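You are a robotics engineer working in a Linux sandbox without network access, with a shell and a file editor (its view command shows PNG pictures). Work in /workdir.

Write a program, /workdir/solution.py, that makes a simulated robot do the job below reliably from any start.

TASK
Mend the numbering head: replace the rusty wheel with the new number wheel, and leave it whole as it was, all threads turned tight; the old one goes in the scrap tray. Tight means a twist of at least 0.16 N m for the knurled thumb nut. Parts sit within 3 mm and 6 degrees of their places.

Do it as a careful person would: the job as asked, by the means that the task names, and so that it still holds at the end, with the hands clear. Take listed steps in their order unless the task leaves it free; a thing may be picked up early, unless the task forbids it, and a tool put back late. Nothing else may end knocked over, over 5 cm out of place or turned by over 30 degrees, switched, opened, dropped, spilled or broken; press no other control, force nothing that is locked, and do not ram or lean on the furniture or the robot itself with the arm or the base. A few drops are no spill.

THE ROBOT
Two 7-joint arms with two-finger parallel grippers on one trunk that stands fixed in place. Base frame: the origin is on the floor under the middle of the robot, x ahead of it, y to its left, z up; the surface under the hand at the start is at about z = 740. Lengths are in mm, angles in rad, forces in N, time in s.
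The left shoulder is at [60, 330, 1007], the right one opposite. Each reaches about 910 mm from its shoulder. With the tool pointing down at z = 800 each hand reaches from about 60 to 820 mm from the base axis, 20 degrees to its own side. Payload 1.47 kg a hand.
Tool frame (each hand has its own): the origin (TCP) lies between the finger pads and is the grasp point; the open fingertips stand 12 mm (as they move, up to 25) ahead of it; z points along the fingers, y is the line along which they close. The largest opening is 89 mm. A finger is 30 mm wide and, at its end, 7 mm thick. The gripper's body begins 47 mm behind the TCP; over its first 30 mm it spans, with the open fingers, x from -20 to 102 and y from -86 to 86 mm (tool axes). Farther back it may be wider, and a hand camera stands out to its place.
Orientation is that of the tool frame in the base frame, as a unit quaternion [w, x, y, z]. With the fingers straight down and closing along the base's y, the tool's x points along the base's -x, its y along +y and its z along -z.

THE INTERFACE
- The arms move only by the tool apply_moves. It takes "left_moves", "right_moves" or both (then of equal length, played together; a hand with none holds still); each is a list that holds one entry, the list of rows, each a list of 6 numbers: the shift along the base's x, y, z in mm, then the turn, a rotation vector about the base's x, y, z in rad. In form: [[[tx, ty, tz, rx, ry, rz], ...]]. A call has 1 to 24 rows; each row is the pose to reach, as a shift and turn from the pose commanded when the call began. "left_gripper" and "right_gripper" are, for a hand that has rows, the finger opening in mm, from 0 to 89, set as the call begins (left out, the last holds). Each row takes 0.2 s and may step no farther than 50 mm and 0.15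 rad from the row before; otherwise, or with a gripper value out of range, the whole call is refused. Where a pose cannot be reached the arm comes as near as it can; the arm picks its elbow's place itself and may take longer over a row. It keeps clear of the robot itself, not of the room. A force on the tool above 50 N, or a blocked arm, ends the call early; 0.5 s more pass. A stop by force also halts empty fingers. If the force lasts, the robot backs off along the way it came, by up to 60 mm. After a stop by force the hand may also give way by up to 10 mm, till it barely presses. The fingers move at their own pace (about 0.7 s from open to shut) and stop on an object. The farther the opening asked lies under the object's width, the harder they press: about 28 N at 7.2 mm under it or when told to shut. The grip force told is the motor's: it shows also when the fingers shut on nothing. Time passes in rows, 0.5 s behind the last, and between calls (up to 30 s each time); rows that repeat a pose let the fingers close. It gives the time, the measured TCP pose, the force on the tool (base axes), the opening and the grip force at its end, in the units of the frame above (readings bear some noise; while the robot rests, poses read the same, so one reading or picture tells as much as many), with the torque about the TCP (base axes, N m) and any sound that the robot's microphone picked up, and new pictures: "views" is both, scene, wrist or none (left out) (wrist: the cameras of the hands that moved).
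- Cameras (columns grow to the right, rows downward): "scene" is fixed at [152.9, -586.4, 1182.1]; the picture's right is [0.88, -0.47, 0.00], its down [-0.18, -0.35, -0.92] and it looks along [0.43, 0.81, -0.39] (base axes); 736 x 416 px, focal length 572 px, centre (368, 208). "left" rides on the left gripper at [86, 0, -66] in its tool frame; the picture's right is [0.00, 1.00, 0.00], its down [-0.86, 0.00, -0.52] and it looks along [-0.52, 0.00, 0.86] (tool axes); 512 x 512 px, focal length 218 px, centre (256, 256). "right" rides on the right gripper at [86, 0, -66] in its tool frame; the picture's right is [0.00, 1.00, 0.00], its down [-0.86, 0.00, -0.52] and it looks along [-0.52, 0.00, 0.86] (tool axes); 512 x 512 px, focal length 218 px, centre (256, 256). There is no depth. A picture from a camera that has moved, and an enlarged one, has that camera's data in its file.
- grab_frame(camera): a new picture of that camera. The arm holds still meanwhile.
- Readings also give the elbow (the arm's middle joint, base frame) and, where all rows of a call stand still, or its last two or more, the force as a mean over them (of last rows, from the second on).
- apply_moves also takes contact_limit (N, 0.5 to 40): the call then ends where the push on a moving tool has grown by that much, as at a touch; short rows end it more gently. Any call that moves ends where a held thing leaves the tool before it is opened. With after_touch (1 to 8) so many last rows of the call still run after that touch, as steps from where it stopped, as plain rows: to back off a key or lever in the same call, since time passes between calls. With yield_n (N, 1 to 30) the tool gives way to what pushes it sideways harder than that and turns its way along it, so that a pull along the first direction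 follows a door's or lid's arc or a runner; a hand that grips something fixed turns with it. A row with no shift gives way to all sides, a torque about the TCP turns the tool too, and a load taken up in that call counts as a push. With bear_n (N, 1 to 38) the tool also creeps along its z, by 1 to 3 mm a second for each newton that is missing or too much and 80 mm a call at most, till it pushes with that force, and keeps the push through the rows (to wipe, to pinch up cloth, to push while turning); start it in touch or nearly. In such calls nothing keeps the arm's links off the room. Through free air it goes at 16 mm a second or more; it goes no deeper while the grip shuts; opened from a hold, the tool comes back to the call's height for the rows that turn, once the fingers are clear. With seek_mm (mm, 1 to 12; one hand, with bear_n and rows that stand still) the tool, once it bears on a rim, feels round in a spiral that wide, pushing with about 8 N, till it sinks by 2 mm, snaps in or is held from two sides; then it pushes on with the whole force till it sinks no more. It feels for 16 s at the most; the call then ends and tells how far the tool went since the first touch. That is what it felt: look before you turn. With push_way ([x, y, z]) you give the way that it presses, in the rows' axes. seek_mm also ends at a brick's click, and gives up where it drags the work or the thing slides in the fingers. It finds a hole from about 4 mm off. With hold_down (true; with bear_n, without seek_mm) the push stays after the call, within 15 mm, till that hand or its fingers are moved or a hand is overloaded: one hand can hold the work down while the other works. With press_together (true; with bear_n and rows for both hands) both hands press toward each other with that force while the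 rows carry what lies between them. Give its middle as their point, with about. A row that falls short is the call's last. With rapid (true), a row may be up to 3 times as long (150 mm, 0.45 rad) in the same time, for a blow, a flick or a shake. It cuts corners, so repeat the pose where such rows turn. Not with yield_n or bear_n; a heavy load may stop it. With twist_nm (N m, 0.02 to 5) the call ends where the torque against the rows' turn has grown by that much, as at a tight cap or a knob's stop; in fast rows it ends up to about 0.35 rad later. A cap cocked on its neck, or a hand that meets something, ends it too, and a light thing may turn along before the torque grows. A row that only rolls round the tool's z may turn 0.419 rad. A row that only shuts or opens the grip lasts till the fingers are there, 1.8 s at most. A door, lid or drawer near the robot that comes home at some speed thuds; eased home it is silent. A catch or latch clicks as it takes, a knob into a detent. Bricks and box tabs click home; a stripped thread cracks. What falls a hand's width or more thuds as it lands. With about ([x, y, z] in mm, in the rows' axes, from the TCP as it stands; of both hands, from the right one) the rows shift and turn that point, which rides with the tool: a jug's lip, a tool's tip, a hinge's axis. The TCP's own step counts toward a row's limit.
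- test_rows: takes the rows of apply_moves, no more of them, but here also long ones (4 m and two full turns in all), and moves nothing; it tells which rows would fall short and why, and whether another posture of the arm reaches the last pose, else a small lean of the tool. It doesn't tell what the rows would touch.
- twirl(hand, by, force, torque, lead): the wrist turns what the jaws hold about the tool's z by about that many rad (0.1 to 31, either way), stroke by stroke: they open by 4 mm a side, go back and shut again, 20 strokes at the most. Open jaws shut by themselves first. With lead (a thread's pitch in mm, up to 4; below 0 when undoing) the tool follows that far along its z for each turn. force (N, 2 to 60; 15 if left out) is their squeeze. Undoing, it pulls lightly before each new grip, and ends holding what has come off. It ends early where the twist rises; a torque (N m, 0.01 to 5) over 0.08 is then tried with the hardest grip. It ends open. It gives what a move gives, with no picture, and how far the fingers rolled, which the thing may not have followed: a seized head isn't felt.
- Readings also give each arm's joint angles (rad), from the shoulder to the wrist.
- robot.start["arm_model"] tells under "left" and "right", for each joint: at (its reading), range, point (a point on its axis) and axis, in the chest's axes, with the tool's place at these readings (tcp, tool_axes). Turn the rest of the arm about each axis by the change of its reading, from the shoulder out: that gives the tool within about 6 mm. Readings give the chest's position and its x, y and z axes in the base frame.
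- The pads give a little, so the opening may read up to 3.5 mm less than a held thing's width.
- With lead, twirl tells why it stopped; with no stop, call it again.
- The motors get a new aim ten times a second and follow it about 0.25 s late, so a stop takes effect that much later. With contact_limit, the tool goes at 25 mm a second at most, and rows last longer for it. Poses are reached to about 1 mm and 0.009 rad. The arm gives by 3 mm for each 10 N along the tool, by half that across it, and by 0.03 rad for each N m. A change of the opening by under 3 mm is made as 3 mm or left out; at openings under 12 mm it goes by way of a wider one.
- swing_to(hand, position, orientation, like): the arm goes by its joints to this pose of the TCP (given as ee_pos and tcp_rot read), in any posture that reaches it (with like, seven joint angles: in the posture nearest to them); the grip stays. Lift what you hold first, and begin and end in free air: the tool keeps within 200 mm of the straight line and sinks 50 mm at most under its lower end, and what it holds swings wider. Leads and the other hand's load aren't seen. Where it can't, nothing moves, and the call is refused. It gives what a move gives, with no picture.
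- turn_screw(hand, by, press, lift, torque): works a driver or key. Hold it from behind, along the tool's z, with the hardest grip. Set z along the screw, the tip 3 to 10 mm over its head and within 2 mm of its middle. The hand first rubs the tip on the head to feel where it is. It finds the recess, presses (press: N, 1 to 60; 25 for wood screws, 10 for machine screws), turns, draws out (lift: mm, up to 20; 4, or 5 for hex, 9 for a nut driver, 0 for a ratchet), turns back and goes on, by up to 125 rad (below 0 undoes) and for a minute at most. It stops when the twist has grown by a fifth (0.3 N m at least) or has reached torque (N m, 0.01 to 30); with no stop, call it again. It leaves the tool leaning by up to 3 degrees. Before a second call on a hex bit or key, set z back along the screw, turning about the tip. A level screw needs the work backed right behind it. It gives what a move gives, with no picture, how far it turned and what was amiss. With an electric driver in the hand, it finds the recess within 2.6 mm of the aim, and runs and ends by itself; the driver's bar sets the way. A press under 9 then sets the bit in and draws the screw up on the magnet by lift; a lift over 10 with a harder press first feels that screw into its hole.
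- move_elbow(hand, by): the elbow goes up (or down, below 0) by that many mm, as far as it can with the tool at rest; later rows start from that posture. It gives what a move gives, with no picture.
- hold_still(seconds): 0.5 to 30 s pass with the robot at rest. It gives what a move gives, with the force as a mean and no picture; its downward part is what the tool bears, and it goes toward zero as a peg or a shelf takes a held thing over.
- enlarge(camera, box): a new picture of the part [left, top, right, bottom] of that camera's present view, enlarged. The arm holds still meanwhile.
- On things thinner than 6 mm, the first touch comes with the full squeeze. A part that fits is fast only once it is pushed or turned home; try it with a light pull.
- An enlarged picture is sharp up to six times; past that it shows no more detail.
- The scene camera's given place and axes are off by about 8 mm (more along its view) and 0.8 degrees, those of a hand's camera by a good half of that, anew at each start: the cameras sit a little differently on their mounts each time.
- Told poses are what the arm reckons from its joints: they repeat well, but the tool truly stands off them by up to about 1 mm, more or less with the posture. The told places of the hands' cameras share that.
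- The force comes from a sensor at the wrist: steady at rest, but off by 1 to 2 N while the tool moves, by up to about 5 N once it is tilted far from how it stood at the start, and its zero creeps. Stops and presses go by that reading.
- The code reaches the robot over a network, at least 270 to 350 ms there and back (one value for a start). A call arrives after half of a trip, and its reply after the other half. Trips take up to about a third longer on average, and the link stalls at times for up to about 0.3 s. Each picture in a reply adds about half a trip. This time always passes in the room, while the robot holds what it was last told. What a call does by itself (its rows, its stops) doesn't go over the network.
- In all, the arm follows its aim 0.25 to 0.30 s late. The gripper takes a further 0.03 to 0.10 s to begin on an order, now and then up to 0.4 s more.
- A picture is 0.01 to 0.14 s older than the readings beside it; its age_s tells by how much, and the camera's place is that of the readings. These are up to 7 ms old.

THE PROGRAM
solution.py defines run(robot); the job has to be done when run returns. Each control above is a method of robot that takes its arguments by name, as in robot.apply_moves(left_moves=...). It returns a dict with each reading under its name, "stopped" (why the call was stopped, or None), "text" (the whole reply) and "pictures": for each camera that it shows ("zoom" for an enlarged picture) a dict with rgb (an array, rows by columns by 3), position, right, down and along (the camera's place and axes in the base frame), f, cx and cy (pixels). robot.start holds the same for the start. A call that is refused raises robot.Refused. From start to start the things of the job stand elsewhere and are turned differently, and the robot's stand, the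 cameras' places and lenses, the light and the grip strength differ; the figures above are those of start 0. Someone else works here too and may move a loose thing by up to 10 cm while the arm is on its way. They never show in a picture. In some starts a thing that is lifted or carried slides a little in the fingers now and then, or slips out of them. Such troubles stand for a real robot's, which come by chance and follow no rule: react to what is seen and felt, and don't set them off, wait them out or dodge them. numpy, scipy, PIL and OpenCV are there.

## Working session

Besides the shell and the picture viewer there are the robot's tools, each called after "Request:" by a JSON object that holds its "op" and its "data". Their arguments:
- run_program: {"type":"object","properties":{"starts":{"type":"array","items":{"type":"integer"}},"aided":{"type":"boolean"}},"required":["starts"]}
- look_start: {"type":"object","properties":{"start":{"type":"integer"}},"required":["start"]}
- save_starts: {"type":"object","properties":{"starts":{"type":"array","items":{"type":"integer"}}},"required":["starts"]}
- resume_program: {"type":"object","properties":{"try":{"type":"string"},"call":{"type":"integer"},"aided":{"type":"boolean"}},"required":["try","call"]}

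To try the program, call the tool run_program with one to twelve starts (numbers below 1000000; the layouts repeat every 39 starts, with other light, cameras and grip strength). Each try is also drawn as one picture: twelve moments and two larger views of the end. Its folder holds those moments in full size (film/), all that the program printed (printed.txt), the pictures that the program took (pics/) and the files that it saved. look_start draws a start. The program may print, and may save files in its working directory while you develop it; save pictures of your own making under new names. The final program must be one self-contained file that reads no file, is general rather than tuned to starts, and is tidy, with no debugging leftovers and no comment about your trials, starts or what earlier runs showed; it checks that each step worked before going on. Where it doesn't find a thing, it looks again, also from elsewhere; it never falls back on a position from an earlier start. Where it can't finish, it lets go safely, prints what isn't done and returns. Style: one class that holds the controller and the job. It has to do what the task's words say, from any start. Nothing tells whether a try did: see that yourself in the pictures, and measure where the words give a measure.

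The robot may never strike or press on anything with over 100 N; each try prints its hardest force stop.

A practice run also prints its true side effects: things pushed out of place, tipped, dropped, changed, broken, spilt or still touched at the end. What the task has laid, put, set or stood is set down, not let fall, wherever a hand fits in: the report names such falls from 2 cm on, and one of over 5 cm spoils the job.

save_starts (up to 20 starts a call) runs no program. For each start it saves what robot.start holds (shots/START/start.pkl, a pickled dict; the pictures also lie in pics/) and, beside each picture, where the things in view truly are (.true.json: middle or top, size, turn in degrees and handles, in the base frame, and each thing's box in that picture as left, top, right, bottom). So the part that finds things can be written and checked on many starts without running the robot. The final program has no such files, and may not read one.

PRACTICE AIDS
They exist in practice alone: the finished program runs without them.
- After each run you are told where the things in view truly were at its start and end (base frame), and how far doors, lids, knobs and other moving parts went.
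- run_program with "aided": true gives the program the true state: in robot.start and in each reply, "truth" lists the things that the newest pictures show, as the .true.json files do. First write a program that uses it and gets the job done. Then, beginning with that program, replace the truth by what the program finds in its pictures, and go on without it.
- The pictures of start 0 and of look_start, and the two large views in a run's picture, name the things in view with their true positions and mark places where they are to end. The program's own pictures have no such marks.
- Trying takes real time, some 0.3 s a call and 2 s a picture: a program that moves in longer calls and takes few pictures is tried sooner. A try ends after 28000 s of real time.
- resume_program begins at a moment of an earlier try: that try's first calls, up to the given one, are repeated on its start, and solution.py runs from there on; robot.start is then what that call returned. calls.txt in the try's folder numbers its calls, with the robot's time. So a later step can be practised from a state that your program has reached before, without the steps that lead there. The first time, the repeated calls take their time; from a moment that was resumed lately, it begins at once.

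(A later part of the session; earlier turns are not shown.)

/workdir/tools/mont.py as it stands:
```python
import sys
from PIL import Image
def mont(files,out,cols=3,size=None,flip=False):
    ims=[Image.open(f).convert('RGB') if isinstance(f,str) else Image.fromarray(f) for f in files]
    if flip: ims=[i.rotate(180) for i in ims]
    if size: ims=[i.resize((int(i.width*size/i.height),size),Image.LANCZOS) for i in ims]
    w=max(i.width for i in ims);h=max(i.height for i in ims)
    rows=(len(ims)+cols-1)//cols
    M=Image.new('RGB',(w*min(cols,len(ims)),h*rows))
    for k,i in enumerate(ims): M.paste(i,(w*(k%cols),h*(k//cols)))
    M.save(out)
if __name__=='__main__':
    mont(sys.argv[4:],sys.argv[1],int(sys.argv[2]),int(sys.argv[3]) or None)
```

View /workdir/view/a.png

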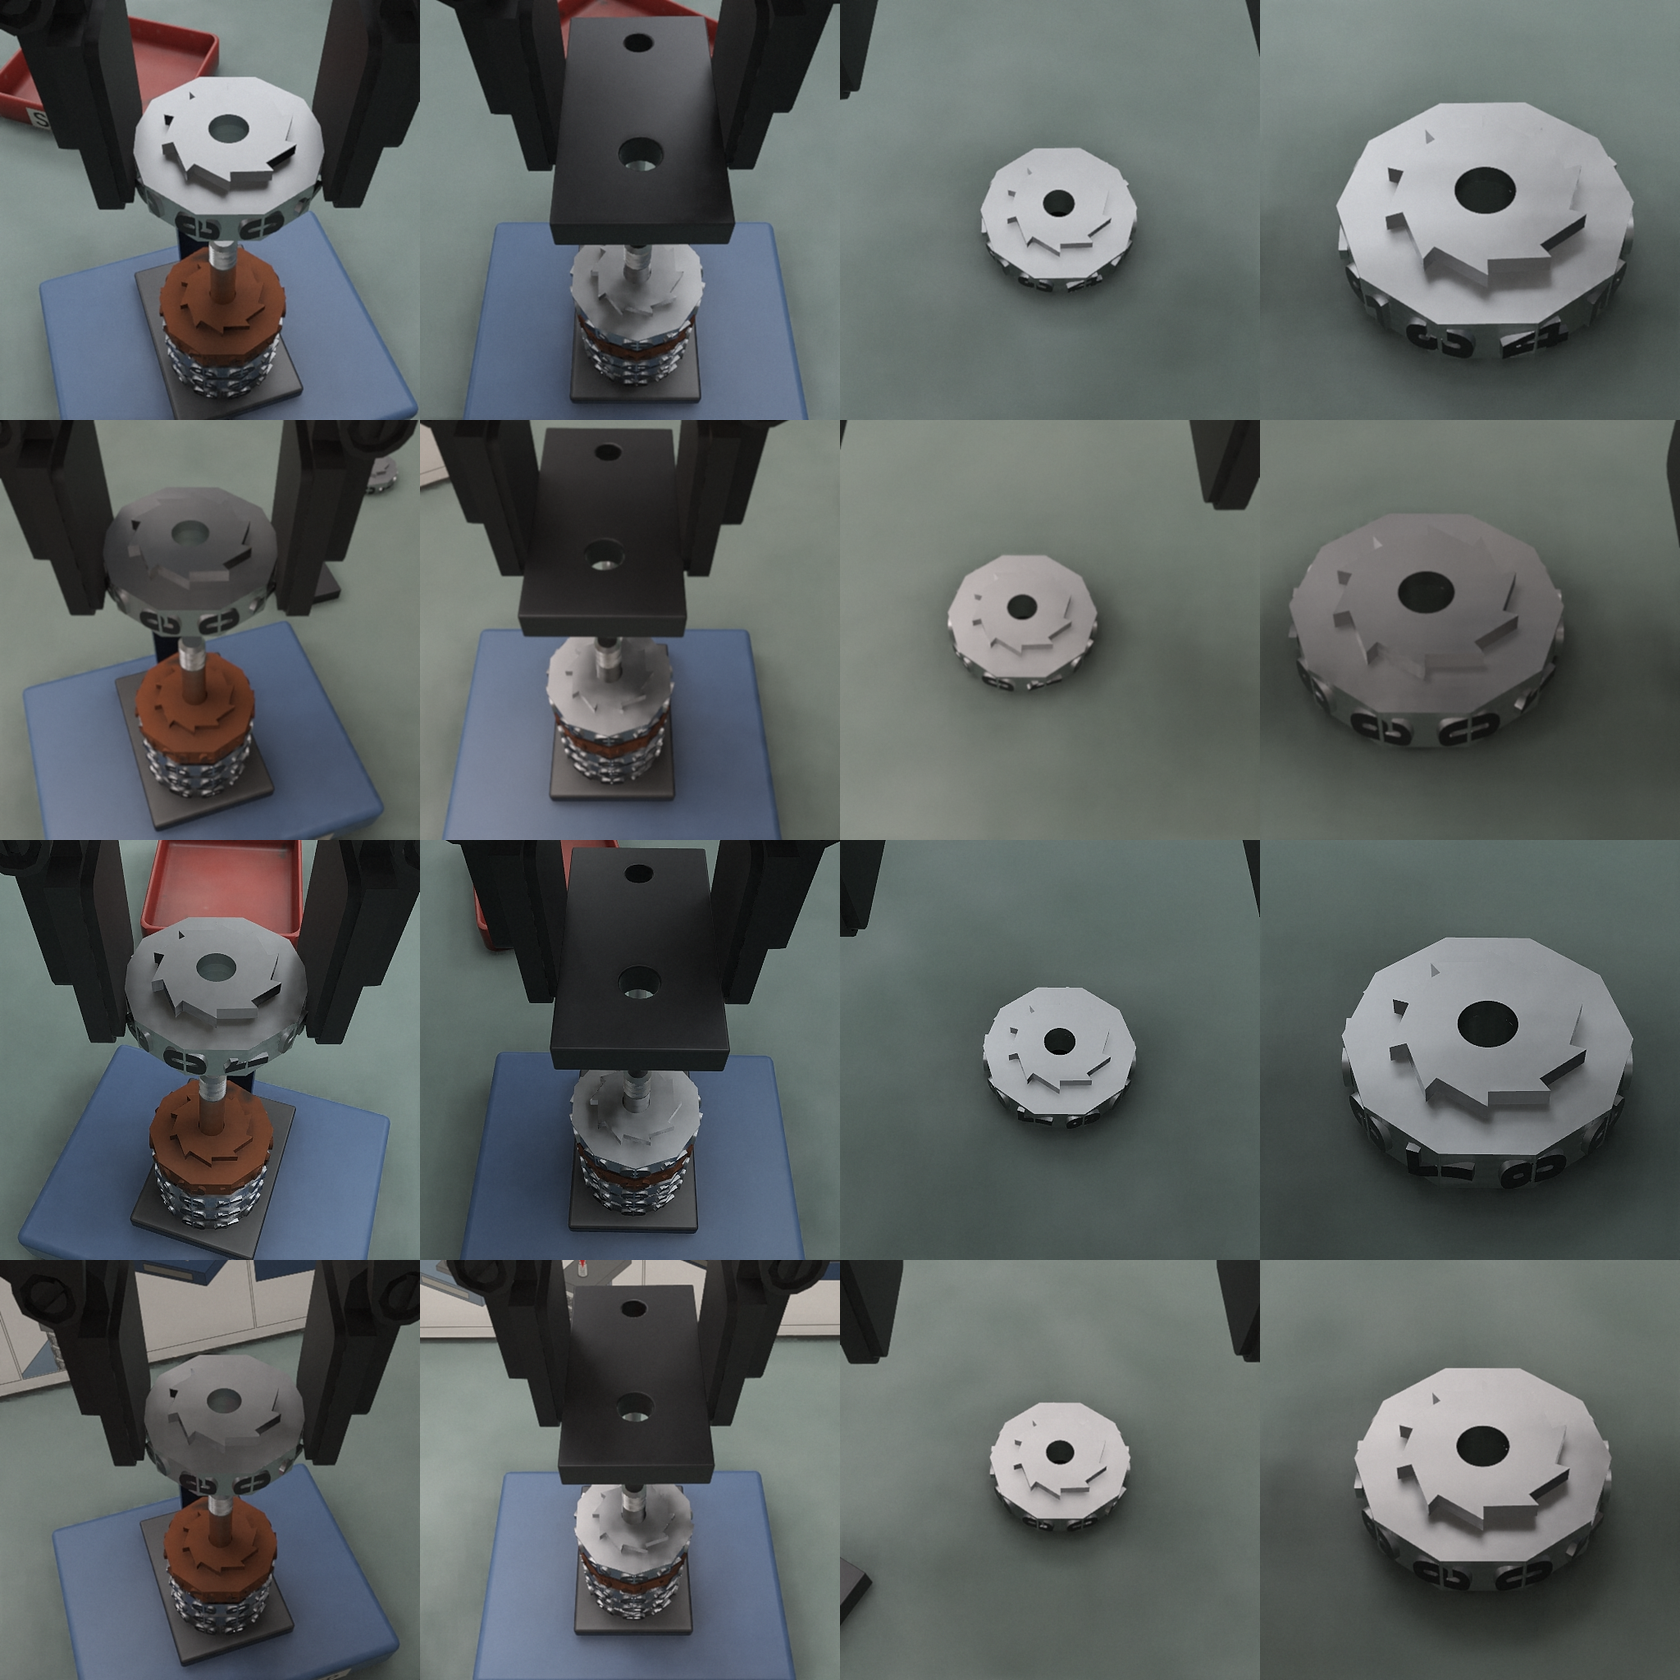

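```bash
cd /workdir; cat > tools/geo.py <<'E'
import numpy as np, cv2, math, pickle, sys
from scipy.spatial.transform import Rotation as Rot
from scipy.optimize import least_squares
sys.path.insert(0,'/workdir/tools')
from mont import mont
G=dict(bw=70,bd=55,by=7.5,bh=24,br=3,fw=24,f0=-26,f1=46,fh=32,fr=.8,pw=18,p0=-18,p1=48,pr=.5,h1=4.5,h2=3.5,pin=33,ph=8,
       wr=20,wh=9,wb=4.25,wt=12,nr=14,nb=4,nh=17)
def ring(r,z,n,cy=0):
    a=(np.arange(n)+.5)*2*np.pi/n
    return np.c_[r*np.cos(a),cy+r*np.sin(a),np.full(n,z),-np.sin(a),np.cos(a),np.zeros(n)]
def line(a,b,n,trim=.08):
    a,b=np.array(a,float),np.array(b,float); t=np.linspace(trim,1-trim,n)[:,None]
    return np.c_[a+(b-a)*t,np.tile((b-a)/np.linalg.norm(b-a),(n,1))]
def block(eye,w,y0,y1,z0,z1,r,n,foot=True):
    c=np.array([[-w+r,y0+r,0],[w-r,y0+r,0],[w-r,y1-r,0],[-w+r,y1-r,0]]); out=[]
    for a,b in zip(c,np.roll(c,-1,0)):
        t=(b-a)/np.linalg.norm(b-a); o=np.array([t[1],-t[0],0])
        seen=(eye-a)@o>0
        if seen and not foot: continue
        z=np.array([0,0,z0+r if seen else z1-r])
        m=np.cross(t,eye-a-z); m*=np.sign(m@o)*r/np.linalg.norm(m)
        out.append(line(a+z+m,b+z+m,n))
    return np.vstack(out)
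def hidden(S,eye,top):
    h=np.zeros(len(S),bool)
    for z in np.arange(32,top,6.):
        q=S[:,:3]+(eye-S[:,:3])*((z-S[:,2])/(eye[2]-S[:,2]))[:,None]
        h|=np.hypot(q[:,0],q[:,1])<23
        h|=(abs(q[:,0])<7)&(abs(q[:,1]-30)<9)
        if 90<z<102: h|=(abs(q[:,0])<20)&(abs(q[:,1]-15)<35)
    return h
def stand(eye,g): return np.vstack([block(eye,g['bw'],g['by']-g['bd'],g['by']+g['bd'],0,g['bh'],g['br'],24,False),block(eye,g['fw'],g['f0'],g['f1'],g['bh'],g['fh'],g['fr'],20)])
def plate(eye,g): return np.vstack([block(eye,g['pw'],g['p0'],g['p1'],0,g['ph'],g['pr'],20),ring(g['h1'],g['ph'],24),ring(g['h2'],g['ph'],20,g['pin'])])
def nut(eye,g): return np.vstack([ring(g['nr'],g['nh'],101),ring(g['nb'],g['nh'],40)])
def wheel(eye,g):
    a=np.radians(np.arange(11)*36+18); c=np.c_[g['wr']*np.cos(a),g['wr']*np.sin(a),np.full(11,g['wh'])]
    return np.vstack([line(c[i],c[i+1],8,.15) for i in range(10)]+[ring(g['wb'],g['wt'],40)])
class View:
    def __init__(s,p):
        s.rgb=p['rgb']; s.R=Rot.from_matrix(np.c_[p['right'],p['down'],p['along']]).as_matrix(); s.C=np.array(p['position']); s.f=p['f']; s.c=np.array([p['cx'],p['cy']])-.5
        s.im=cv2.GaussianBlur(s.rgb.astype(np.float32),(0,0),1.)
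    def eye(s,d): return s.C+s.R@d[:3]
    def proj(s,P,d):
        q=(P-s.eye(d))@(s.R@Rot.from_rotvec(d[3:6]).as_matrix()); x=q[:,:2]/q[:,2:]
        return s.c+s.f*x*(1+(d[6] if len(d)>6 else 0))
def posem(x): return Rot.from_rotvec([x[3],x[4],0]).as_matrix()@Rot.from_rotvec([0,0,x[5]]).as_matrix()
def match(v,S,x,d,reach):
    R=posem(x); P=S[:,:3]@R.T+x[:3]; uv=v.proj(P,d); t=v.proj(P+S[:,3:]@R.T*.1,d)-uv; t/=np.linalg.norm(t,axis=1)[:,None]; n=np.c_[t[:,1],-t[:,0]]
    o=np.arange(-reach-2,reach+3); pr=0
    for k in(-1.5,0,1.5):
        q=(uv[:,None]+k*t[:,None]+o[None,:,None]*n[:,None]).astype(np.float32); pr=pr+cv2.remap(v.im,q[...,0],q[...,1],cv2.INTER_LINEAR,borderMode=cv2.BORDER_REPLICATE)/3
    g=np.linalg.norm(pr[:,2:]-pr[:,:-2],axis=2)/2; m=g[:,1:-1]; o=o[2:-2]
    sc=np.where((m>=g[:,2:])&(m>g[:,:-2]),np.sqrt(m)*np.exp(-.5*(o/reach*1.3)**2),0); k=sc.argmax(1); i=np.arange(len(k))
    a,b,c=g[i,k],g[i,k+1],g[i,k+2]; off=o[k]+np.clip(.5*(a-c)/np.minimum(a-2*b+c,-1e-6),-.5,.5)
    ok=(sc[i,k]>0)&(b>2.5)&(uv.min(1)>4)&(uv.max(1)<507)
    return uv+off[:,None]*n,n,ok
def draw(v,items,d,sc=2):
    im=cv2.resize(v.rgb,None,fx=sc,fy=sc,interpolation=cv2.INTER_CUBIC)
    for S,x in items:
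        for u in v.proj(S[:,:3]@posem(x).T+x[:3],d): cv2.circle(im,tuple(((u+.5)*sc*8-4).astype(int)),10,(255,0,255),-1,cv2.LINE_AA,3)
    return im[::-1,::-1].copy()
def tp(d,name):
    t=[t for t in d['truth'] if t['name']==name]; return t
def head_items(eye,g,x,ex):
    xp=x+[0,0,92+ex[0],0,0,0]; xp[3:5]=posem(x)[:2,0]*ex[2]; xn=x+[0,0,100.5+ex[1],0,0,0]
    return [(stand(posem(x).T@(eye-x[:3]),g),x),(plate(posem(xp).T@(eye-xp[:3]),g)[:80],xp),(nut(eye,g),xn)]
if __name__=='__main__':
    runs=[0,3,6,11,28]; V=[];X=[];Dl=[]
    for s in runs:
        D=pickle.load(open(f'data/008_start{s}.pkl','rb')); V.append([View(D[i]['pic']) for i in (3,4,5,6,7)])
        t=tp(D[3],'rusty wheel')[0]; X.append(np.array([*t['centre'][:2],740,0,0,math.radians(t['yaw'])]))
        # rough camera from the nut's blob
        obs=[]
        for v in V[-1]:
            im=v.im+5; m=((im[...,2]/im[...,1]<.55)&(im[...,0]/im[...,1]<1.55)).astype(np.uint8)
            n,l,st,ce=cv2.connectedComponentsWithStats(m); k=1+st[1:,4].argmax(); obs.append(st[k,:2]+st[k,2:4]/2)
        f=lambda d: np.r_[np.concatenate([v.proj(X[-1][None,:3]+[0,0,112],d)[0]-o for v,o in zip(V[-1],obs)])/3,d[:3]/4,d[3:]/.005]
        Dl.append(least_squares(f,np.zeros(6)).x); print(Dl[-1].round(3))
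    pickle.dump((X,Dl),open('data/init.pkl','wb'))
    mont([draw(v,head_items(v.eye(Dl[2]),G,X[2],[0,0,0]),Dl[2]) for v in V[2][:3:2]],'view/a.png',2)
E
python3 tools/geo.py
```

```text
[ 2.384e+00  1.094e+00  4.830e-01 -1.000e-03  1.000e-03  0.000e+00]
[-6.576e+00 -2.173e+00 -1.166e+00  2.000e-03 -1.000e-03 -0.000e+00]
[-4.767e+00 -3.090e+00 -1.217e+00  2.000e-03 -0.000e+00  0.000e+00]
[2.471e+00 2.600e-02 9.800e-02 0.000e+00 1.000e-03 1.000e-03]
[ 2.178e+00 -1.592e+00 -8.023e+00  1.000e-03  0.000e+00  1.000e-03]
```

View /workdir/view/a.png

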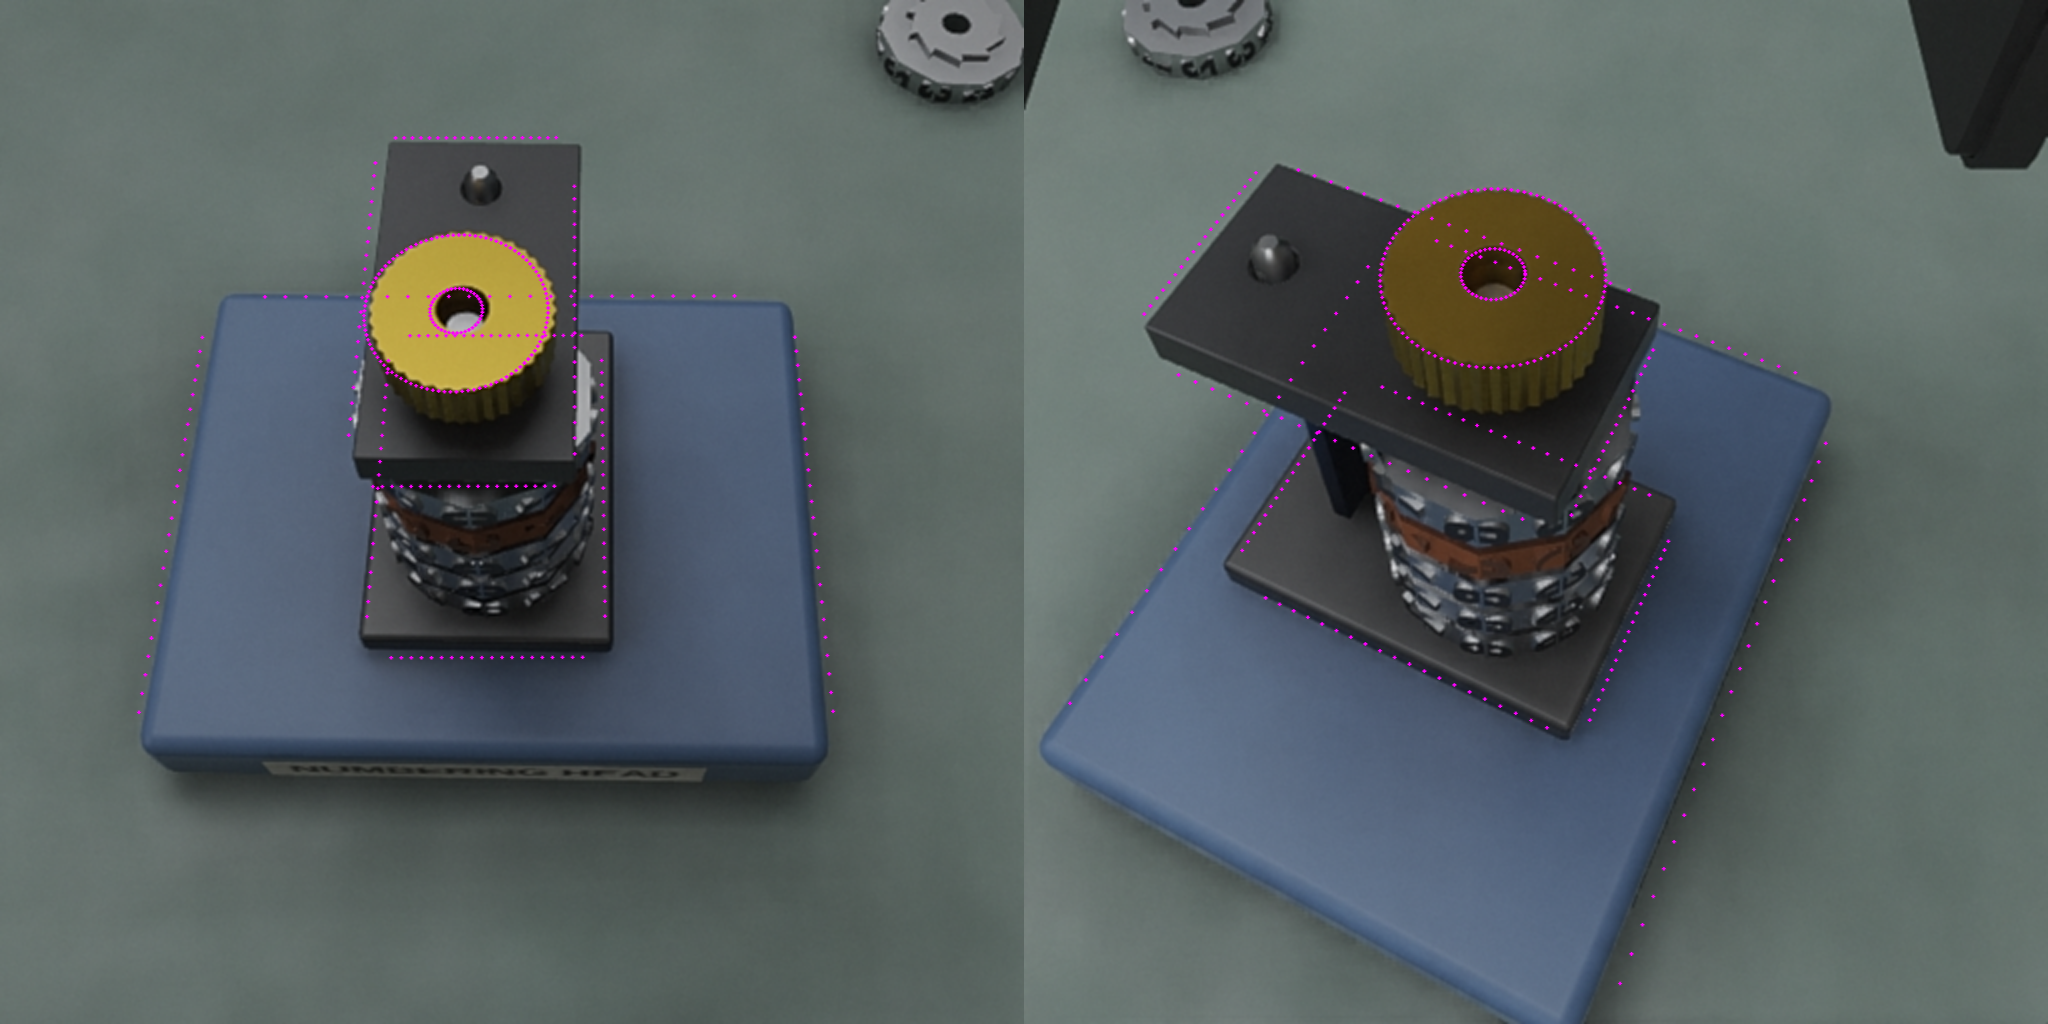

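```bash
cd /workdir; cat > tools/geo2.py <<'E'
from geo import *
np.set_printoptions(suppress=True,linewidth=200)
from scipy.sparse import lil_matrix
runs=[0,3,6,11,28]; X,Dl=pickle.load(open('data/init.pkl','rb')); V=[]
for k,s in enumerate(runs):
    D=pickle.load(open(f'data/008_start{s}.pkl','rb')); V+=[(k,View(D[i]['pic'])) for i in (3,4,5,6,7)]
G.update(fw=25,f0=-25,f1=47,pz=0,nz=0,tilt=-.015,bh=24,ff=0)
names=['by','bh','br','fw','f0','f1','fh','p0','p1','pr','nr','nb','pz','tilt','bd','ff']
g=np.array([G[n] for n in names],float); d=np.array([Dl[k] for k,_ in V])
def items(i,g,dd,eye):
    gg=dict(G,**dict(zip(names,g))); return head_items(eye,gg,X[V[i][0]],[gg['pz'],0,gg['tilt']])
for reach in (10,8,6,4,3,3,2,2):
    J=[];r=[];nv=len(V)
    for i,(k,v) in enumerate(V):
        eye=v.eye(d[i]); it=items(i,g,d[i],eye); M=[match(v,S,x,np.r_[d[i],g[-1]],reach) for S,x in it]
        x=X[k]; M[0][2][hidden(it[0][0],posem(x).T@(eye-x[:3]),118)]=False
        uv,n,ok=[np.concatenate([m[j] for m in M]) for j in range(3)]
        def res(p):
            P=np.vstack([S[:,:3]@posem(x).T+x[:3] for S,x in items(i,p[6:],None,eye)])
            return ((v.proj(P,np.r_[p[:6],p[-1]])-uv)*n).sum(1)[ok]
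        p=np.r_[d[i],g]; r0=res(p); Ji=np.array([(res(p+e*1e-5)-r0)/1e-5 for e in np.eye(len(p))]).T
        Jf=np.zeros((len(r0),6*nv+len(g))); Jf[:,6*i:6*i+6]=Ji[:,:6]; Jf[:,6*nv:]=Ji[:,6:]; J.append(Jf); r.append(r0)
    J=np.vstack(J); r=np.concatenate(r); dx=np.zeros(J.shape[1])
    for _ in range(8):
        w=1/(1+((r+J@dx)/(reach/5))**2)**2; dx=-np.linalg.solve((J*w[:,None]).T@J+1e-3*np.eye(len(dx)),(J*w[:,None]).T@r)
    d+=dx[:6*nv].reshape(-1,6); g+=dx[6*nv:]
    print(reach,np.median(abs(r+J@dx)).round(3),dict(zip(names,g.round(3).tolist())))
for i,(k,v) in enumerate(V): print(runs[k],d[i,:3].round(2),np.degrees(d[i,3:]).round(2))
pickle.dump(d,open('data/d.pkl','wb'))
E
time python3 tools/geo2.py
```

```text
10 0.333 {'by': 7.634, 'bh': 25.387, 'br': 6.485, 'fw': 25.987, 'f0': -26.266, 'f1': 47.852, 'fh': 30.866, 'p0': -18.076, 'p1': 48.248, 'pr': 0.198, 'nr': 14.313, 'nb': 4.271, 'pz': -0.519, 'tilt': -0.023, 'bd': 55.007, 'ff': -0.001}
8 0.263 {'by': 7.503, 'bh': 25.407, 'br': 6.353, 'fw': 26.018, 'f0': -26.469, 'f1': 47.74, 'fh': 30.935, 'p0': -18.094, 'p1': 48.104, 'pr': 0.439, 'nr': 14.294, 'nb': 4.285, 'pz': -0.383, 'tilt': -0.021, 'bd': 54.973, 'ff': -0.003}
6 0.239 {'by': 7.515, 'bh': 25.101, 'br': 5.805, 'fw': 26.033, 'f0': -26.437, 'f1': 47.773, 'fh': 31.012, 'p0': -18.088, 'p1': 48.106, 'pr': 0.481, 'nr': 14.299, 'nb': 4.287, 'pz': -0.339, 'tilt': -0.021, 'bd': 54.988, 'ff': -0.004}
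4 0.218 {'by': 7.478, 'bh': 24.879, 'br': 5.43, 'fw': 26.039, 'f0': -26.444, 'f1': 47.733, 'fh': 31.094, 'p0': -18.128, 'p1': 48.026, 'pr': 0.583, 'nr': 14.301, 'nb': 4.288, 'pz': -0.259, 'tilt': -0.019, 'bd': 54.966, 'ff': -0.005}
3 0.204 {'by': 7.473, 'bh': 24.897, 'br': 5.434, 'fw': 26.047, 'f0': -26.459, 'f1': 47.711, 'fh': 31.13, 'p0': -18.146, 'p1': 47.979, 'pr': 0.6, 'nr': 14.307, 'nb': 4.291, 'pz': -0.222, 'tilt': -0.018, 'bd': 54.967, 'ff': -0.004}
3 0.195 {'by': 7.503, 'bh': 24.817, 'br': 5.305, 'fw': 26.043, 'f0': -26.43, 'f1': 47.687, 'fh': 31.242, 'p0': -18.141, 'p1': 47.955, 'pr': 0.572, 'nr': 14.316, 'nb': 4.293, 'pz': -0.207, 'tilt': -0.017, 'bd': 54.973, 'ff': -0.003}
2 0.177 {'by': 7.478, 'bh': 25.012, 'br': 5.571, 'fw': 26.067, 'f0': -26.48, 'f1': 47.655, 'fh': 31.26, 'p0': -18.148, 'p1': 47.942, 'pr': 0.582, 'nr': 14.319, 'nb': 4.292, 'pz': -0.197, 'tilt': -0.017, 'bd': 54.979, 'ff': -0.002}
2 0.176 {'by': 7.476, 'bh': 25.036, 'br': 5.598, 'fw': 26.072, 'f0': -26.488, 'f1': 47.65, 'fh': 31.272, 'p0': -18.15, 'p1': 47.941, 'pr': 0.584, 'nr': 14.321, 'nb': 4.29, 'pz': -0.193, 'tilt': -0.017, 'bd': 54.979, 'ff': -0.002}
0 [2.85 6.04 1.57] [ 1.22 -0.04  0.21]
0 [3.49 2.61 4.19] [ 0.57 -0.18 -0.14]
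0 [2.96 4.52 4.32] [ 1.31 -0.03  0.21]
0 [2.2  3.58 3.32] [ 0.99 -0.08  0.13]
0 [1.13 1.69 6.98] [0.08 0.46 0.32]
3 [-5.24 -2.45 -3.21] [ 0.15 -0.41  0.14]
3 [-4.78 -3.17 -2.73] [-0.52 -0.68  0.13]
3 [-5.18 -3.11 -3.59] [-0.2  -0.78  0.07]
3 [-5.34 -2.92 -3.62] [ 0.04 -0.42  0.15]
3 [-5.51 -2.94 -3.74] [ 0.04 -0.39  0.17]
6 [-5.24 -2.99 -4.99] [ 0.13  0.27 -0.91]
6 [-6.28 -4.82 -5.6 ] [-0.41  0.11 -0.88]
6 [-5.   -4.4  -6.13] [-0.15 -0.08 -0.92]
6 [-5.43 -3.39 -5.14] [ 0.08  0.25 -0.92]
6 [-5.28 -3.55 -5.03] [ 0.05  0.21 -0.96]
11 [1.13 1.22 3.17] [ 0.4   0.52 -0.65]
11 [-2.14  2.32  2.39] [ 0.88  1.78 -0.94]
11 [1.59 3.65 2.25] [ 1.41  0.27 -0.74]
11 [1.23 0.91 3.13] [ 0.36  0.52 -0.62]
11 [1.4  1.01 3.3 ] [ 0.35  0.43 -0.66]
28 [  0.75  -0.04 -11.87] [0.59 0.54 0.1 ]
28 [  2.28  -1.04 -12.07] [-0.02  0.36  0.01]
28 [  1.5   -0.62 -12.62] [0.31 0.26 0.02]
28 [  0.67  -0.43 -12.48] [0.53 0.52 0.11]
28 [  0.51  -0.47 -12.29] [0.52 0.58 0.17]
real	0m5.699s
user	0m6.971s
sys	0m0.209s
```

```bash
cd /workdir; python3 - <<'E'
import re
s=open('tools/geo.py').read()
s=s.replace("s.im=cv2.GaussianBlur(s.rgb.astype(np.float32),(0,0),1.)","s.im=cv2.GaussianBlur(s.rgb.astype(np.float32),(0,0),1.); s.blue=np.dstack([s.im@np.float32([-.4,-.6,1])]*3)")
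s=s.replace("def match(v,S,x,d,reach):","def match(v,S,x,d,reach,blue=False):").replace("cv2.remap(v.im,","cv2.remap(v.blue if blue else v.im,")
s=s.replace("return s.c+s.f*x*(1+(d[6] if len(d)>6 else 0))","return s.c+s.f*x*(1+(d[6]+d[7]*(x*x).sum(1,keepdims=True) if len(d)>6 else 0))")
open('tools/geo.py','w').write(s)
s=open('tools/geo2.py').read()
s=s.replace("'bd','ff']","'bd']+[f'{a}{k}' for k in range(5) for a in ('ff','kk')]").replace("G[n] for n","G.get(n,0) for n").replace("fw=25,f0=-25,f1=47","fw=26,f0=-26,f1=48,nr=14.3,nb=4.3")
s=s.replace("M=[match(v,S,x,np.r_[d[i],g[-1]],reach) for S,x in it]","M=[match(v,S,x,np.r_[d[i],g[15+2*k:17+2*k]],reach,j==0) for j,(S,x) in enumerate(it)]").replace("np.r_[p[:6],p[-1]]","np.r_[p[:6],p[21+2*k:23+2*k]]").replace("(10,8,6,4,3,3,2,2)","(16,16,12,12,10,8,8,6,6,4,4,3,3,3)").replace("    print(reach,","print(reach,")
s+='''
mont([draw(V[i][1],items(i,g,None,V[i][1].eye(d[i])),np.r_[d[i],g[15+2*V[i][0]:17+2*V[i][0]]]) for i in (1,16)],'view/a.png',2)
'''
open('tools/geo2.py','w').write(s)
E
python3 tools/geo2.py
```

```text
3 0.17 {'by': 7.689, 'bh': 24.823, 'br': 6.113, 'fw': 25.899, 'f0': -26.242, 'f1': 47.643, 'fh': 30.751, 'p0': -18.108, 'p1': 47.992, 'pr': 0.52, 'nr': 14.313, 'nb': 4.287, 'pz': -0.296, 'tilt': -0.019, 'bd': 55.035, 'ff0': -0.002, 'kk0': 0.015, 'ff1': -0.002, 'kk1': 0.02, 'ff2': -0.0, 'kk2': 0.011, 'ff3': 0.004, 'kk3': 0.001, 'ff4': -0.004, 'kk4': 0.012}
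0 [1.47 2.1  6.72] [0.12 0.4  0.26]
0 [2.74 1.08 5.86] [-0.15  0.14  0.18]
0 [2.32 1.89 6.22] [0.14 0.22 0.13]
0 [1.18 1.86 6.95] [0.19 0.41 0.24]
0 [1.21 1.82 6.96] [0.14 0.43 0.28]
3 [-5.07 -2.3  -3.61] [ 0.21 -0.47  0.17]
3 [-4.91 -2.36 -3.12] [-0.19 -0.64  0.13]
3 [-5.41 -2.69 -3.87] [-0.03 -0.69  0.11]
3 [-5.19 -2.88 -3.84] [ 0.08 -0.47  0.18]
3 [-5.46 -2.84 -3.7 ] [ 0.07 -0.4   0.18]
6 [-5.   -2.81 -5.57] [ 0.17  0.21 -0.91]
6 [-6.32 -4.02 -6.04] [-0.1   0.13 -0.88]
6 [-5.22 -4.24 -6.45] [-0.09  0.   -0.95]
6 [-5.26 -3.35 -5.46] [ 0.11  0.19 -0.91]
6 [-5.27 -3.41 -5.43] [ 0.11  0.22 -0.89]
11 [1.17 1.5  1.83] [ 0.48  0.5  -0.64]
11 [0.96 0.61 2.24] [ 0.17  0.55 -0.59]
11 [0.49 0.99 1.85] [ 0.3   0.73 -0.57]
11 [1.2  0.9  2.14] [ 0.36  0.52 -0.62]
11 [1.25 1.07 2.34] [ 0.37  0.49 -0.62]
28 [  0.9    0.12 -11.61] [0.64 0.5  0.1 ]
28 [  2.2   -0.57 -12.19] [ 0.17  0.41 -0.01]
28 [  1.21  -0.25 -12.73] [ 0.43  0.34 -0.03]
28 [  0.76  -0.24 -12.18] [0.59 0.49 0.13]
28 [  0.69  -0.33 -11.99] [0.58 0.52 0.15]
```

```bash
cd /workdir; cat > tools/geo3.py <<'E'
from geo import *
np.set_printoptions(suppress=True,linewidth=200)
runs=[0,3,6,11,28]; X,_=pickle.load(open('data/init.pkl','rb')); V=[]; X=np.array(X)
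for k,s in enumerate(runs):
    D=pickle.load(open(f'data/008_start{s}.pkl','rb')); V+=[(k,View(D[i]['pic'])) for i in (3,4,5,6,7)]
G.update(fw=26,f0=-26,f1=48,nr=14.3,nb=4.3,pz=-.2,nz=0,tilt=-.018,bh=24,br=5,fh=31,ff=0,kk=0)
names=['ff','kk','by','bh','br','fw','f0','f1','fh','p0','p1','pr','nr','nb','pz','tilt','bd','fr']
g=np.array([G[n] for n in names],float); d=pickle.load(open('data/d.pkl','rb'))[3::5]
fixed=sys.argv[1:]
def items(g,x,eye):
    gg=dict(G,**dict(zip(names,g))); e=posem(x).T@(eye-x[:3]); P=plate(e-[0,0,92],gg)[:80]; P[:,2]+=92+gg['pz']+gg['tilt']*P[:,1]; N=nut(e,gg); N[:,2]+=100.5
    return [(stand(e,gg),x),(P,x),(N,x)]
for reach in (8,6,6,4,4,3,3,3,3):
    J=[];r=[];seg=[]
    for i,(k,v) in enumerate(V):
        eye=v.eye(d[k]); x=X[k]; it=items(g,x,eye); M=[match(v,S,x,np.r_[d[k],g[:2]],reach,j==0) for j,(S,x) in enumerate(it)]
        M[0][2][hidden(it[0][0],posem(x).T@(eye-x[:3]),118)]=False
        uv,n,ok=[np.concatenate([m[j] for m in M]) for j in range(3)]
        def res(p):
            P=np.vstack([S[:,:3]@posem(x).T+x[:3] for S,x in items(p[12:],p[6:12],eye)])
            return ((v.proj(P,np.r_[p[:6],p[12:14]])-uv)*n).sum(1)[ok]
        p=np.r_[d[k],x,g]; r0=res(p); Ji=np.array([(res(p+e*1e-5)-r0)/1e-5 for e in np.eye(len(p))]).T; Ji[:,8]=0
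        for f in fixed: Ji[:,12+names.index(f)]=0
        Jf=np.zeros((len(r0),60+len(g))); Jf[:,12*k:12*k+12]=Ji[:,:12]; Jf[:,60:]=Ji[:,12:]; J.append(Jf); r.append(r0)
        nb=(len(it[0][0])-80)//24; rr=np.full(len(ok),np.nan); rr[ok]=r0
        seg.append([round(float(np.nanmedian(a)),1) if np.isfinite(a).sum()>3 else '-' for a in np.split(rr,np.cumsum([24]*nb+[20]*8+[101]))][::-1])
    J=np.vstack(J); r=np.concatenate(r); dx=np.zeros(J.shape[1])
    for _ in range(8):
        w=1/(1+((r+J@dx)/(reach/4))**2)**2; dx=-np.linalg.solve((J*w[:,None]).T@J+1e-3*np.eye(len(dx)),(J*w[:,None]).T@r)
    q=dx[:60].reshape(-1,12); d+=q[:,:6]; X+=q[:,6:]; g+=dx[60:]
print(reach,np.median(abs(r+J@dx)).round(3),dict(zip(names,g.round(3).tolist())))
for k in range(5): print(runs[k],d[k,:3].round(2),np.degrees(d[k,3:]).round(2),X[k,:2].round(2),np.degrees(X[k,3:]).round(2))
if fixed:
  for s in seg[5:15]: print(s)
pickle.dump((X,d),open('data/cal.pkl','wb'))
E
python3 tools/geo3.py; python3 tools/geo3.py ff kk
```

```text
3 0.245 {'ff': -0.002, 'kk': -0.003, 'by': 7.486, 'bh': 25.999, 'br': 6.924, 'fw': 25.811, 'f0': -26.321, 'f1': 47.323, 'fh': 30.828, 'p0': -18.135, 'p1': 47.906, 'pr': 0.644, 'nr': 14.311, 'nb': 4.282, 'pz': -0.203, 'tilt': -0.013, 'bd': 54.928, 'fr': -0.032}
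0 [0.7  0.74 6.59] [-0.19  0.77 -0.56] [478.01  81.4 ] [  0.13  -0.26 -42.09]
3 [-6.55 -3.02 -3.09] [-0.27  0.04 -0.77] [ 568.24 -135.65] [  -0.24   -0.23 -122.91]
6 [-6.62 -4.   -5.  ] [-0.22  0.48 -1.03] [515.79 -72.47] [   0.09   -0.34 -101.73]
11 [2.08 0.36 3.28] [ 0.09  0.15 -0.11] [612.22 419.58] [ 0.28 -0.05  0.34]
28 [  0.41  -1.39 -12.24] [ 0.18  0.96 -0.61] [699.21 -47.33] [  -0.15   -0.33 -116.13]
3 0.248 {'ff': 0.0, 'kk': 0.0, 'by': 7.455, 'bh': 26.73, 'br': 7.999, 'fw': 25.788, 'f0': -26.318, 'f1': 47.273, 'fh': 30.122, 'p0': -18.138, 'p1': 47.916, 'pr': 0.608, 'nr': 14.317, 'nb': 4.285, 'pz': -0.221, 'tilt': -0.014, 'bd': 54.918, 'fr': -0.927}
0 [0.65 0.73 6.19] [-0.19  0.78 -0.62] [478.04  81.37] [  0.12  -0.27 -42.03]
3 [-6.54 -3.03 -3.54] [-0.27  0.04 -0.74] [ 568.29 -135.66] [  -0.24   -0.25 -122.94]
6 [-6.64 -4.02 -5.46] [-0.22  0.48 -1.03] [515.82 -72.48] [   0.09   -0.35 -101.74]
11 [2.03 0.38 2.83] [ 0.1   0.17 -0.15] [612.22 419.59] [ 0.29 -0.05  0.39]
28 [  0.42  -1.34 -12.71] [ 0.2   0.96 -0.62] [699.19 -47.34] [  -0.16   -0.32 -116.13]
[-0.5, 0.3, -0.1, -0.0, 0.0, -0.2, -0.4, '-', 0.1, -0.4, 0.3, 0.1, -0.0]
[0.0, -0.0, 0.4, -0.1, -0.5, 0.0, 0.1, -0.1, '-', 0.3, '-', 0.8]
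[0.1, -0.2, -0.0, 0.4, -0.4, -0.2, -0.1, 0.1, '-', -0.6, 0.4, -0.3]
[-0.3, 0.2, -0.5, -0.2, 0.0, -0.1, -0.5, '-', 0.1, 0.0, 0.1, -0.2, 0.0]
[-0.0, 0.0, -0.1, -0.1, -0.1, 0.4, -0.1, '-', 0.3, '-', '-', -0.6, 0.0]
[-0.4, 0.1, -0.0, 0.0, 0.2, -0.2, -0.3, '-', 0.2, 0.3, -0.0, 0.2, -0.1]
[0.2, -0.1, 0.2, -0.1, 0.0, -0.5, -1.3, 0.1, '-', 0.0, 0.0, '-', 0.1]
[-0.1, -0.3, -0.1, -0.5, -0.2, 0.1, -0.1, -0.1, '-', -0.4, 0.0, 0.2]
[-0.1, 0.1, 0.1, 0.0, -0.0, 0.2, -0.0, '-', 0.0, 0.5, 0.2, -0.1, -0.2]
[0.2, -0.0, 0.1, 0.5, 0.2, -0.2, -0.0, '-', 0.3, '-', '-', -0.1, 0.1]
```

```bash
cd /workdir; cat > tools/geo4.py <<'E'
from geo import *
np.set_printoptions(suppress=True,linewidth=200)
runs=[0,3,6,11,28]; X,d=pickle.load(open('data/cal.pkl','rb'))
G.update(nr=14.3,nb=4.29,pr=.55,p0=-18.05,p1=48.05,pw=18)
ims=[];pat=[]
def fit(v,dd,model,x,names,sig):
    g=np.array([G[n] for n in names],float); p=np.r_[x,g]; p0=p.copy()
    for reach in (14,10,8,6,4,3,3):
        eye=posem(p).T@(v.eye(dd)-p[:3]); S=lambda p: model(eye,dict(G,**dict(zip(names,p[6:]))))
        uv,n,ok=match(v,S(p),p,dd,reach)
        f=lambda q: np.r_[((v.proj(S(q)[:,:3]@posem(q).T+q[:3],dd)-uv)*n).sum(1)[ok]]
        r=f(p); J=np.array([(f(p+e*1e-5)-r)/1e-5 for e in np.eye(len(p))]).T; dx=0*p; L=np.diag(1/np.r_[sig,[5]*len(g)]**2)
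        for _ in range(8):
            w=1/(1+((r+J@dx)/(reach/3))**2)**2; dx=-np.linalg.solve((J*w[:,None]).T@J+L,(J*w[:,None]).T@r+L@(p-p0))
        p=p+dx
    return p,np.median(abs(r+J@dx)),S(p)
for name,model,names,tags in (('wheel',wheel,['wr','wh','wb'],(16,21)),('plate',plate,['h1','h2','pin','p0','p1','pw'],(26,)),('nut',nut,['nr','nb'],(31,))):
  for k,s in enumerate(runs):
    D=pickle.load(open(f'data/008_start{s}.pkl','rb'))
    for i in tags:
        v=View(D[i]['pic']); t=[t for t in D[i]['truth'] if name in t['name'] and np.hypot(*(np.array(t['centre'])-D[i]['pos'])[:2])<10]
        if not t: continue
        t=t[0]; x=np.array([*t['centre'][:2],740,0,0,math.radians(t['yaw'])])
        if name=='plate': x[:3]-=posem(x)[:,1]*15
        p,e,S=fit(v,d[k],model,x,names,[5,5,.001,.05,.05,.1]); print(name,s,i,(p-np.r_[x,0*p[6:]])[:3].round(2),np.degrees(p[3:6]-x[3:]).round(1),p[6:].round(2),round(e,2))
        if name=='wheel':
            e=posem(p).T@(v.eye(d[k])-p[:3])
            for dg in range(10):
                a=math.radians(-90+36*dg); o=np.array([math.cos(a),math.sin(a),0])
                if o@e/np.hypot(*e[:2])>.5:
                    U,W=np.meshgrid(np.linspace(-7,7,140),np.linspace(9.5,-.5,100)); P=o*21+U[...,None]*[-o[1],o[0],0]+W[...,None]*[0,0,1]
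                    q=v.proj(P.reshape(-1,3)@posem(p).T+p[:3],d[k]).reshape(100,140,2).astype(np.float32); im=cv2.remap(v.rgb,q[...,0],q[...,1],cv2.INTER_CUBIC)
                    pat.append((dg,np.clip(im*2.,0,255).astype(np.uint8)))
mont([p for _,p in sorted(pat,key=lambda a:a[0])],'view/a.png',8)
E
python3 tools/geo4.py
```

```text
wheel 0 16 [-0.67  0.   -0.  ] [ 0.  -0.2  1.4] [21.24  8.99  4.27] 0.05
wheel 0 21 [-0.61  0.   -0.  ] [ 0.  -0.2  1.2] [21.25  9.    4.26] 0.05
wheel 3 21 [-0.4   0.14 -0.  ] [-0.2 -0.   0.9] [21.16  9.02  4.26] 0.07
wheel 6 16 [-0.1   0.12  0.  ] [ 0.1 -0.2  0.8] [21.27  9.01  4.3 ] 0.05
wheel 6 21 [-0.18  0.26  0.  ] [ 0.  -0.3  0.3] [21.24  9.    4.28] 0.05
wheel 11 16 [-0.68 -0.17 -0.  ] [ 0.1 -0.2 -0.6] [21.21  9.01  4.32] 0.05
wheel 11 21 [-0.24  0.12  0.  ] [ 0.2  0.  -0.4] [21.17  9.    4.32] 0.05
wheel 28 16 [-0.28 -0.18 -0.  ] [-0.  -0.3  0.4] [21.2   9.01  4.25] 0.05
plate 0 26 [ 0.14 -0.52  0.  ] [ 0.1 -0.5  1.1] [  4.7    3.74  36.71 -17.97  47.85  18.03] 0.14
plate 3 26 [-1.42  0.09 -0.  ] [-0.4 -0.1  1. ] [  4.52   3.56  36.44 -17.76  47.42  17.79] 0.09
plate 6 26 [-0.35 -0.24  0.  ] [-0.2 -0.5  0.6] [  4.63   3.67  36.58 -17.79  47.62  17.93] 0.09
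plate 11 26 [-0.27 -0.33  0.  ] [ 0.5  0.  -0.2] [  4.67   3.7   36.57 -17.9   47.61  17.97] 0.09
plate 28 26 [-0.02 -0.31  0.  ] [-0.3 -0.3  0.8] [  4.57   3.63  36.62 -17.86  47.66  17.94] 0.11
nut 0 31 [-0.33 -0.06 -0.  ] [ 0.  -0.4  0. ] [14.16  4.26] 0.63
nut 3 31 [-1.11  0.09 -0.  ] [0.  0.5 0. ] [14.19  4.24] 0.51
nut 6 31 [-0.26 -0.51 -0.  ] [ 0.1 -0.   0. ] [14.2   4.29] 0.61
nut 11 31 [-0.01  0.22  0.  ] [ 0.  -0.1  0. ] [14.2   4.33] 0.63
nut 28 31 [-0.05  0.49 -0.  ] [-0.1  0.2  0. ] [14.21  4.29] 0.56
```

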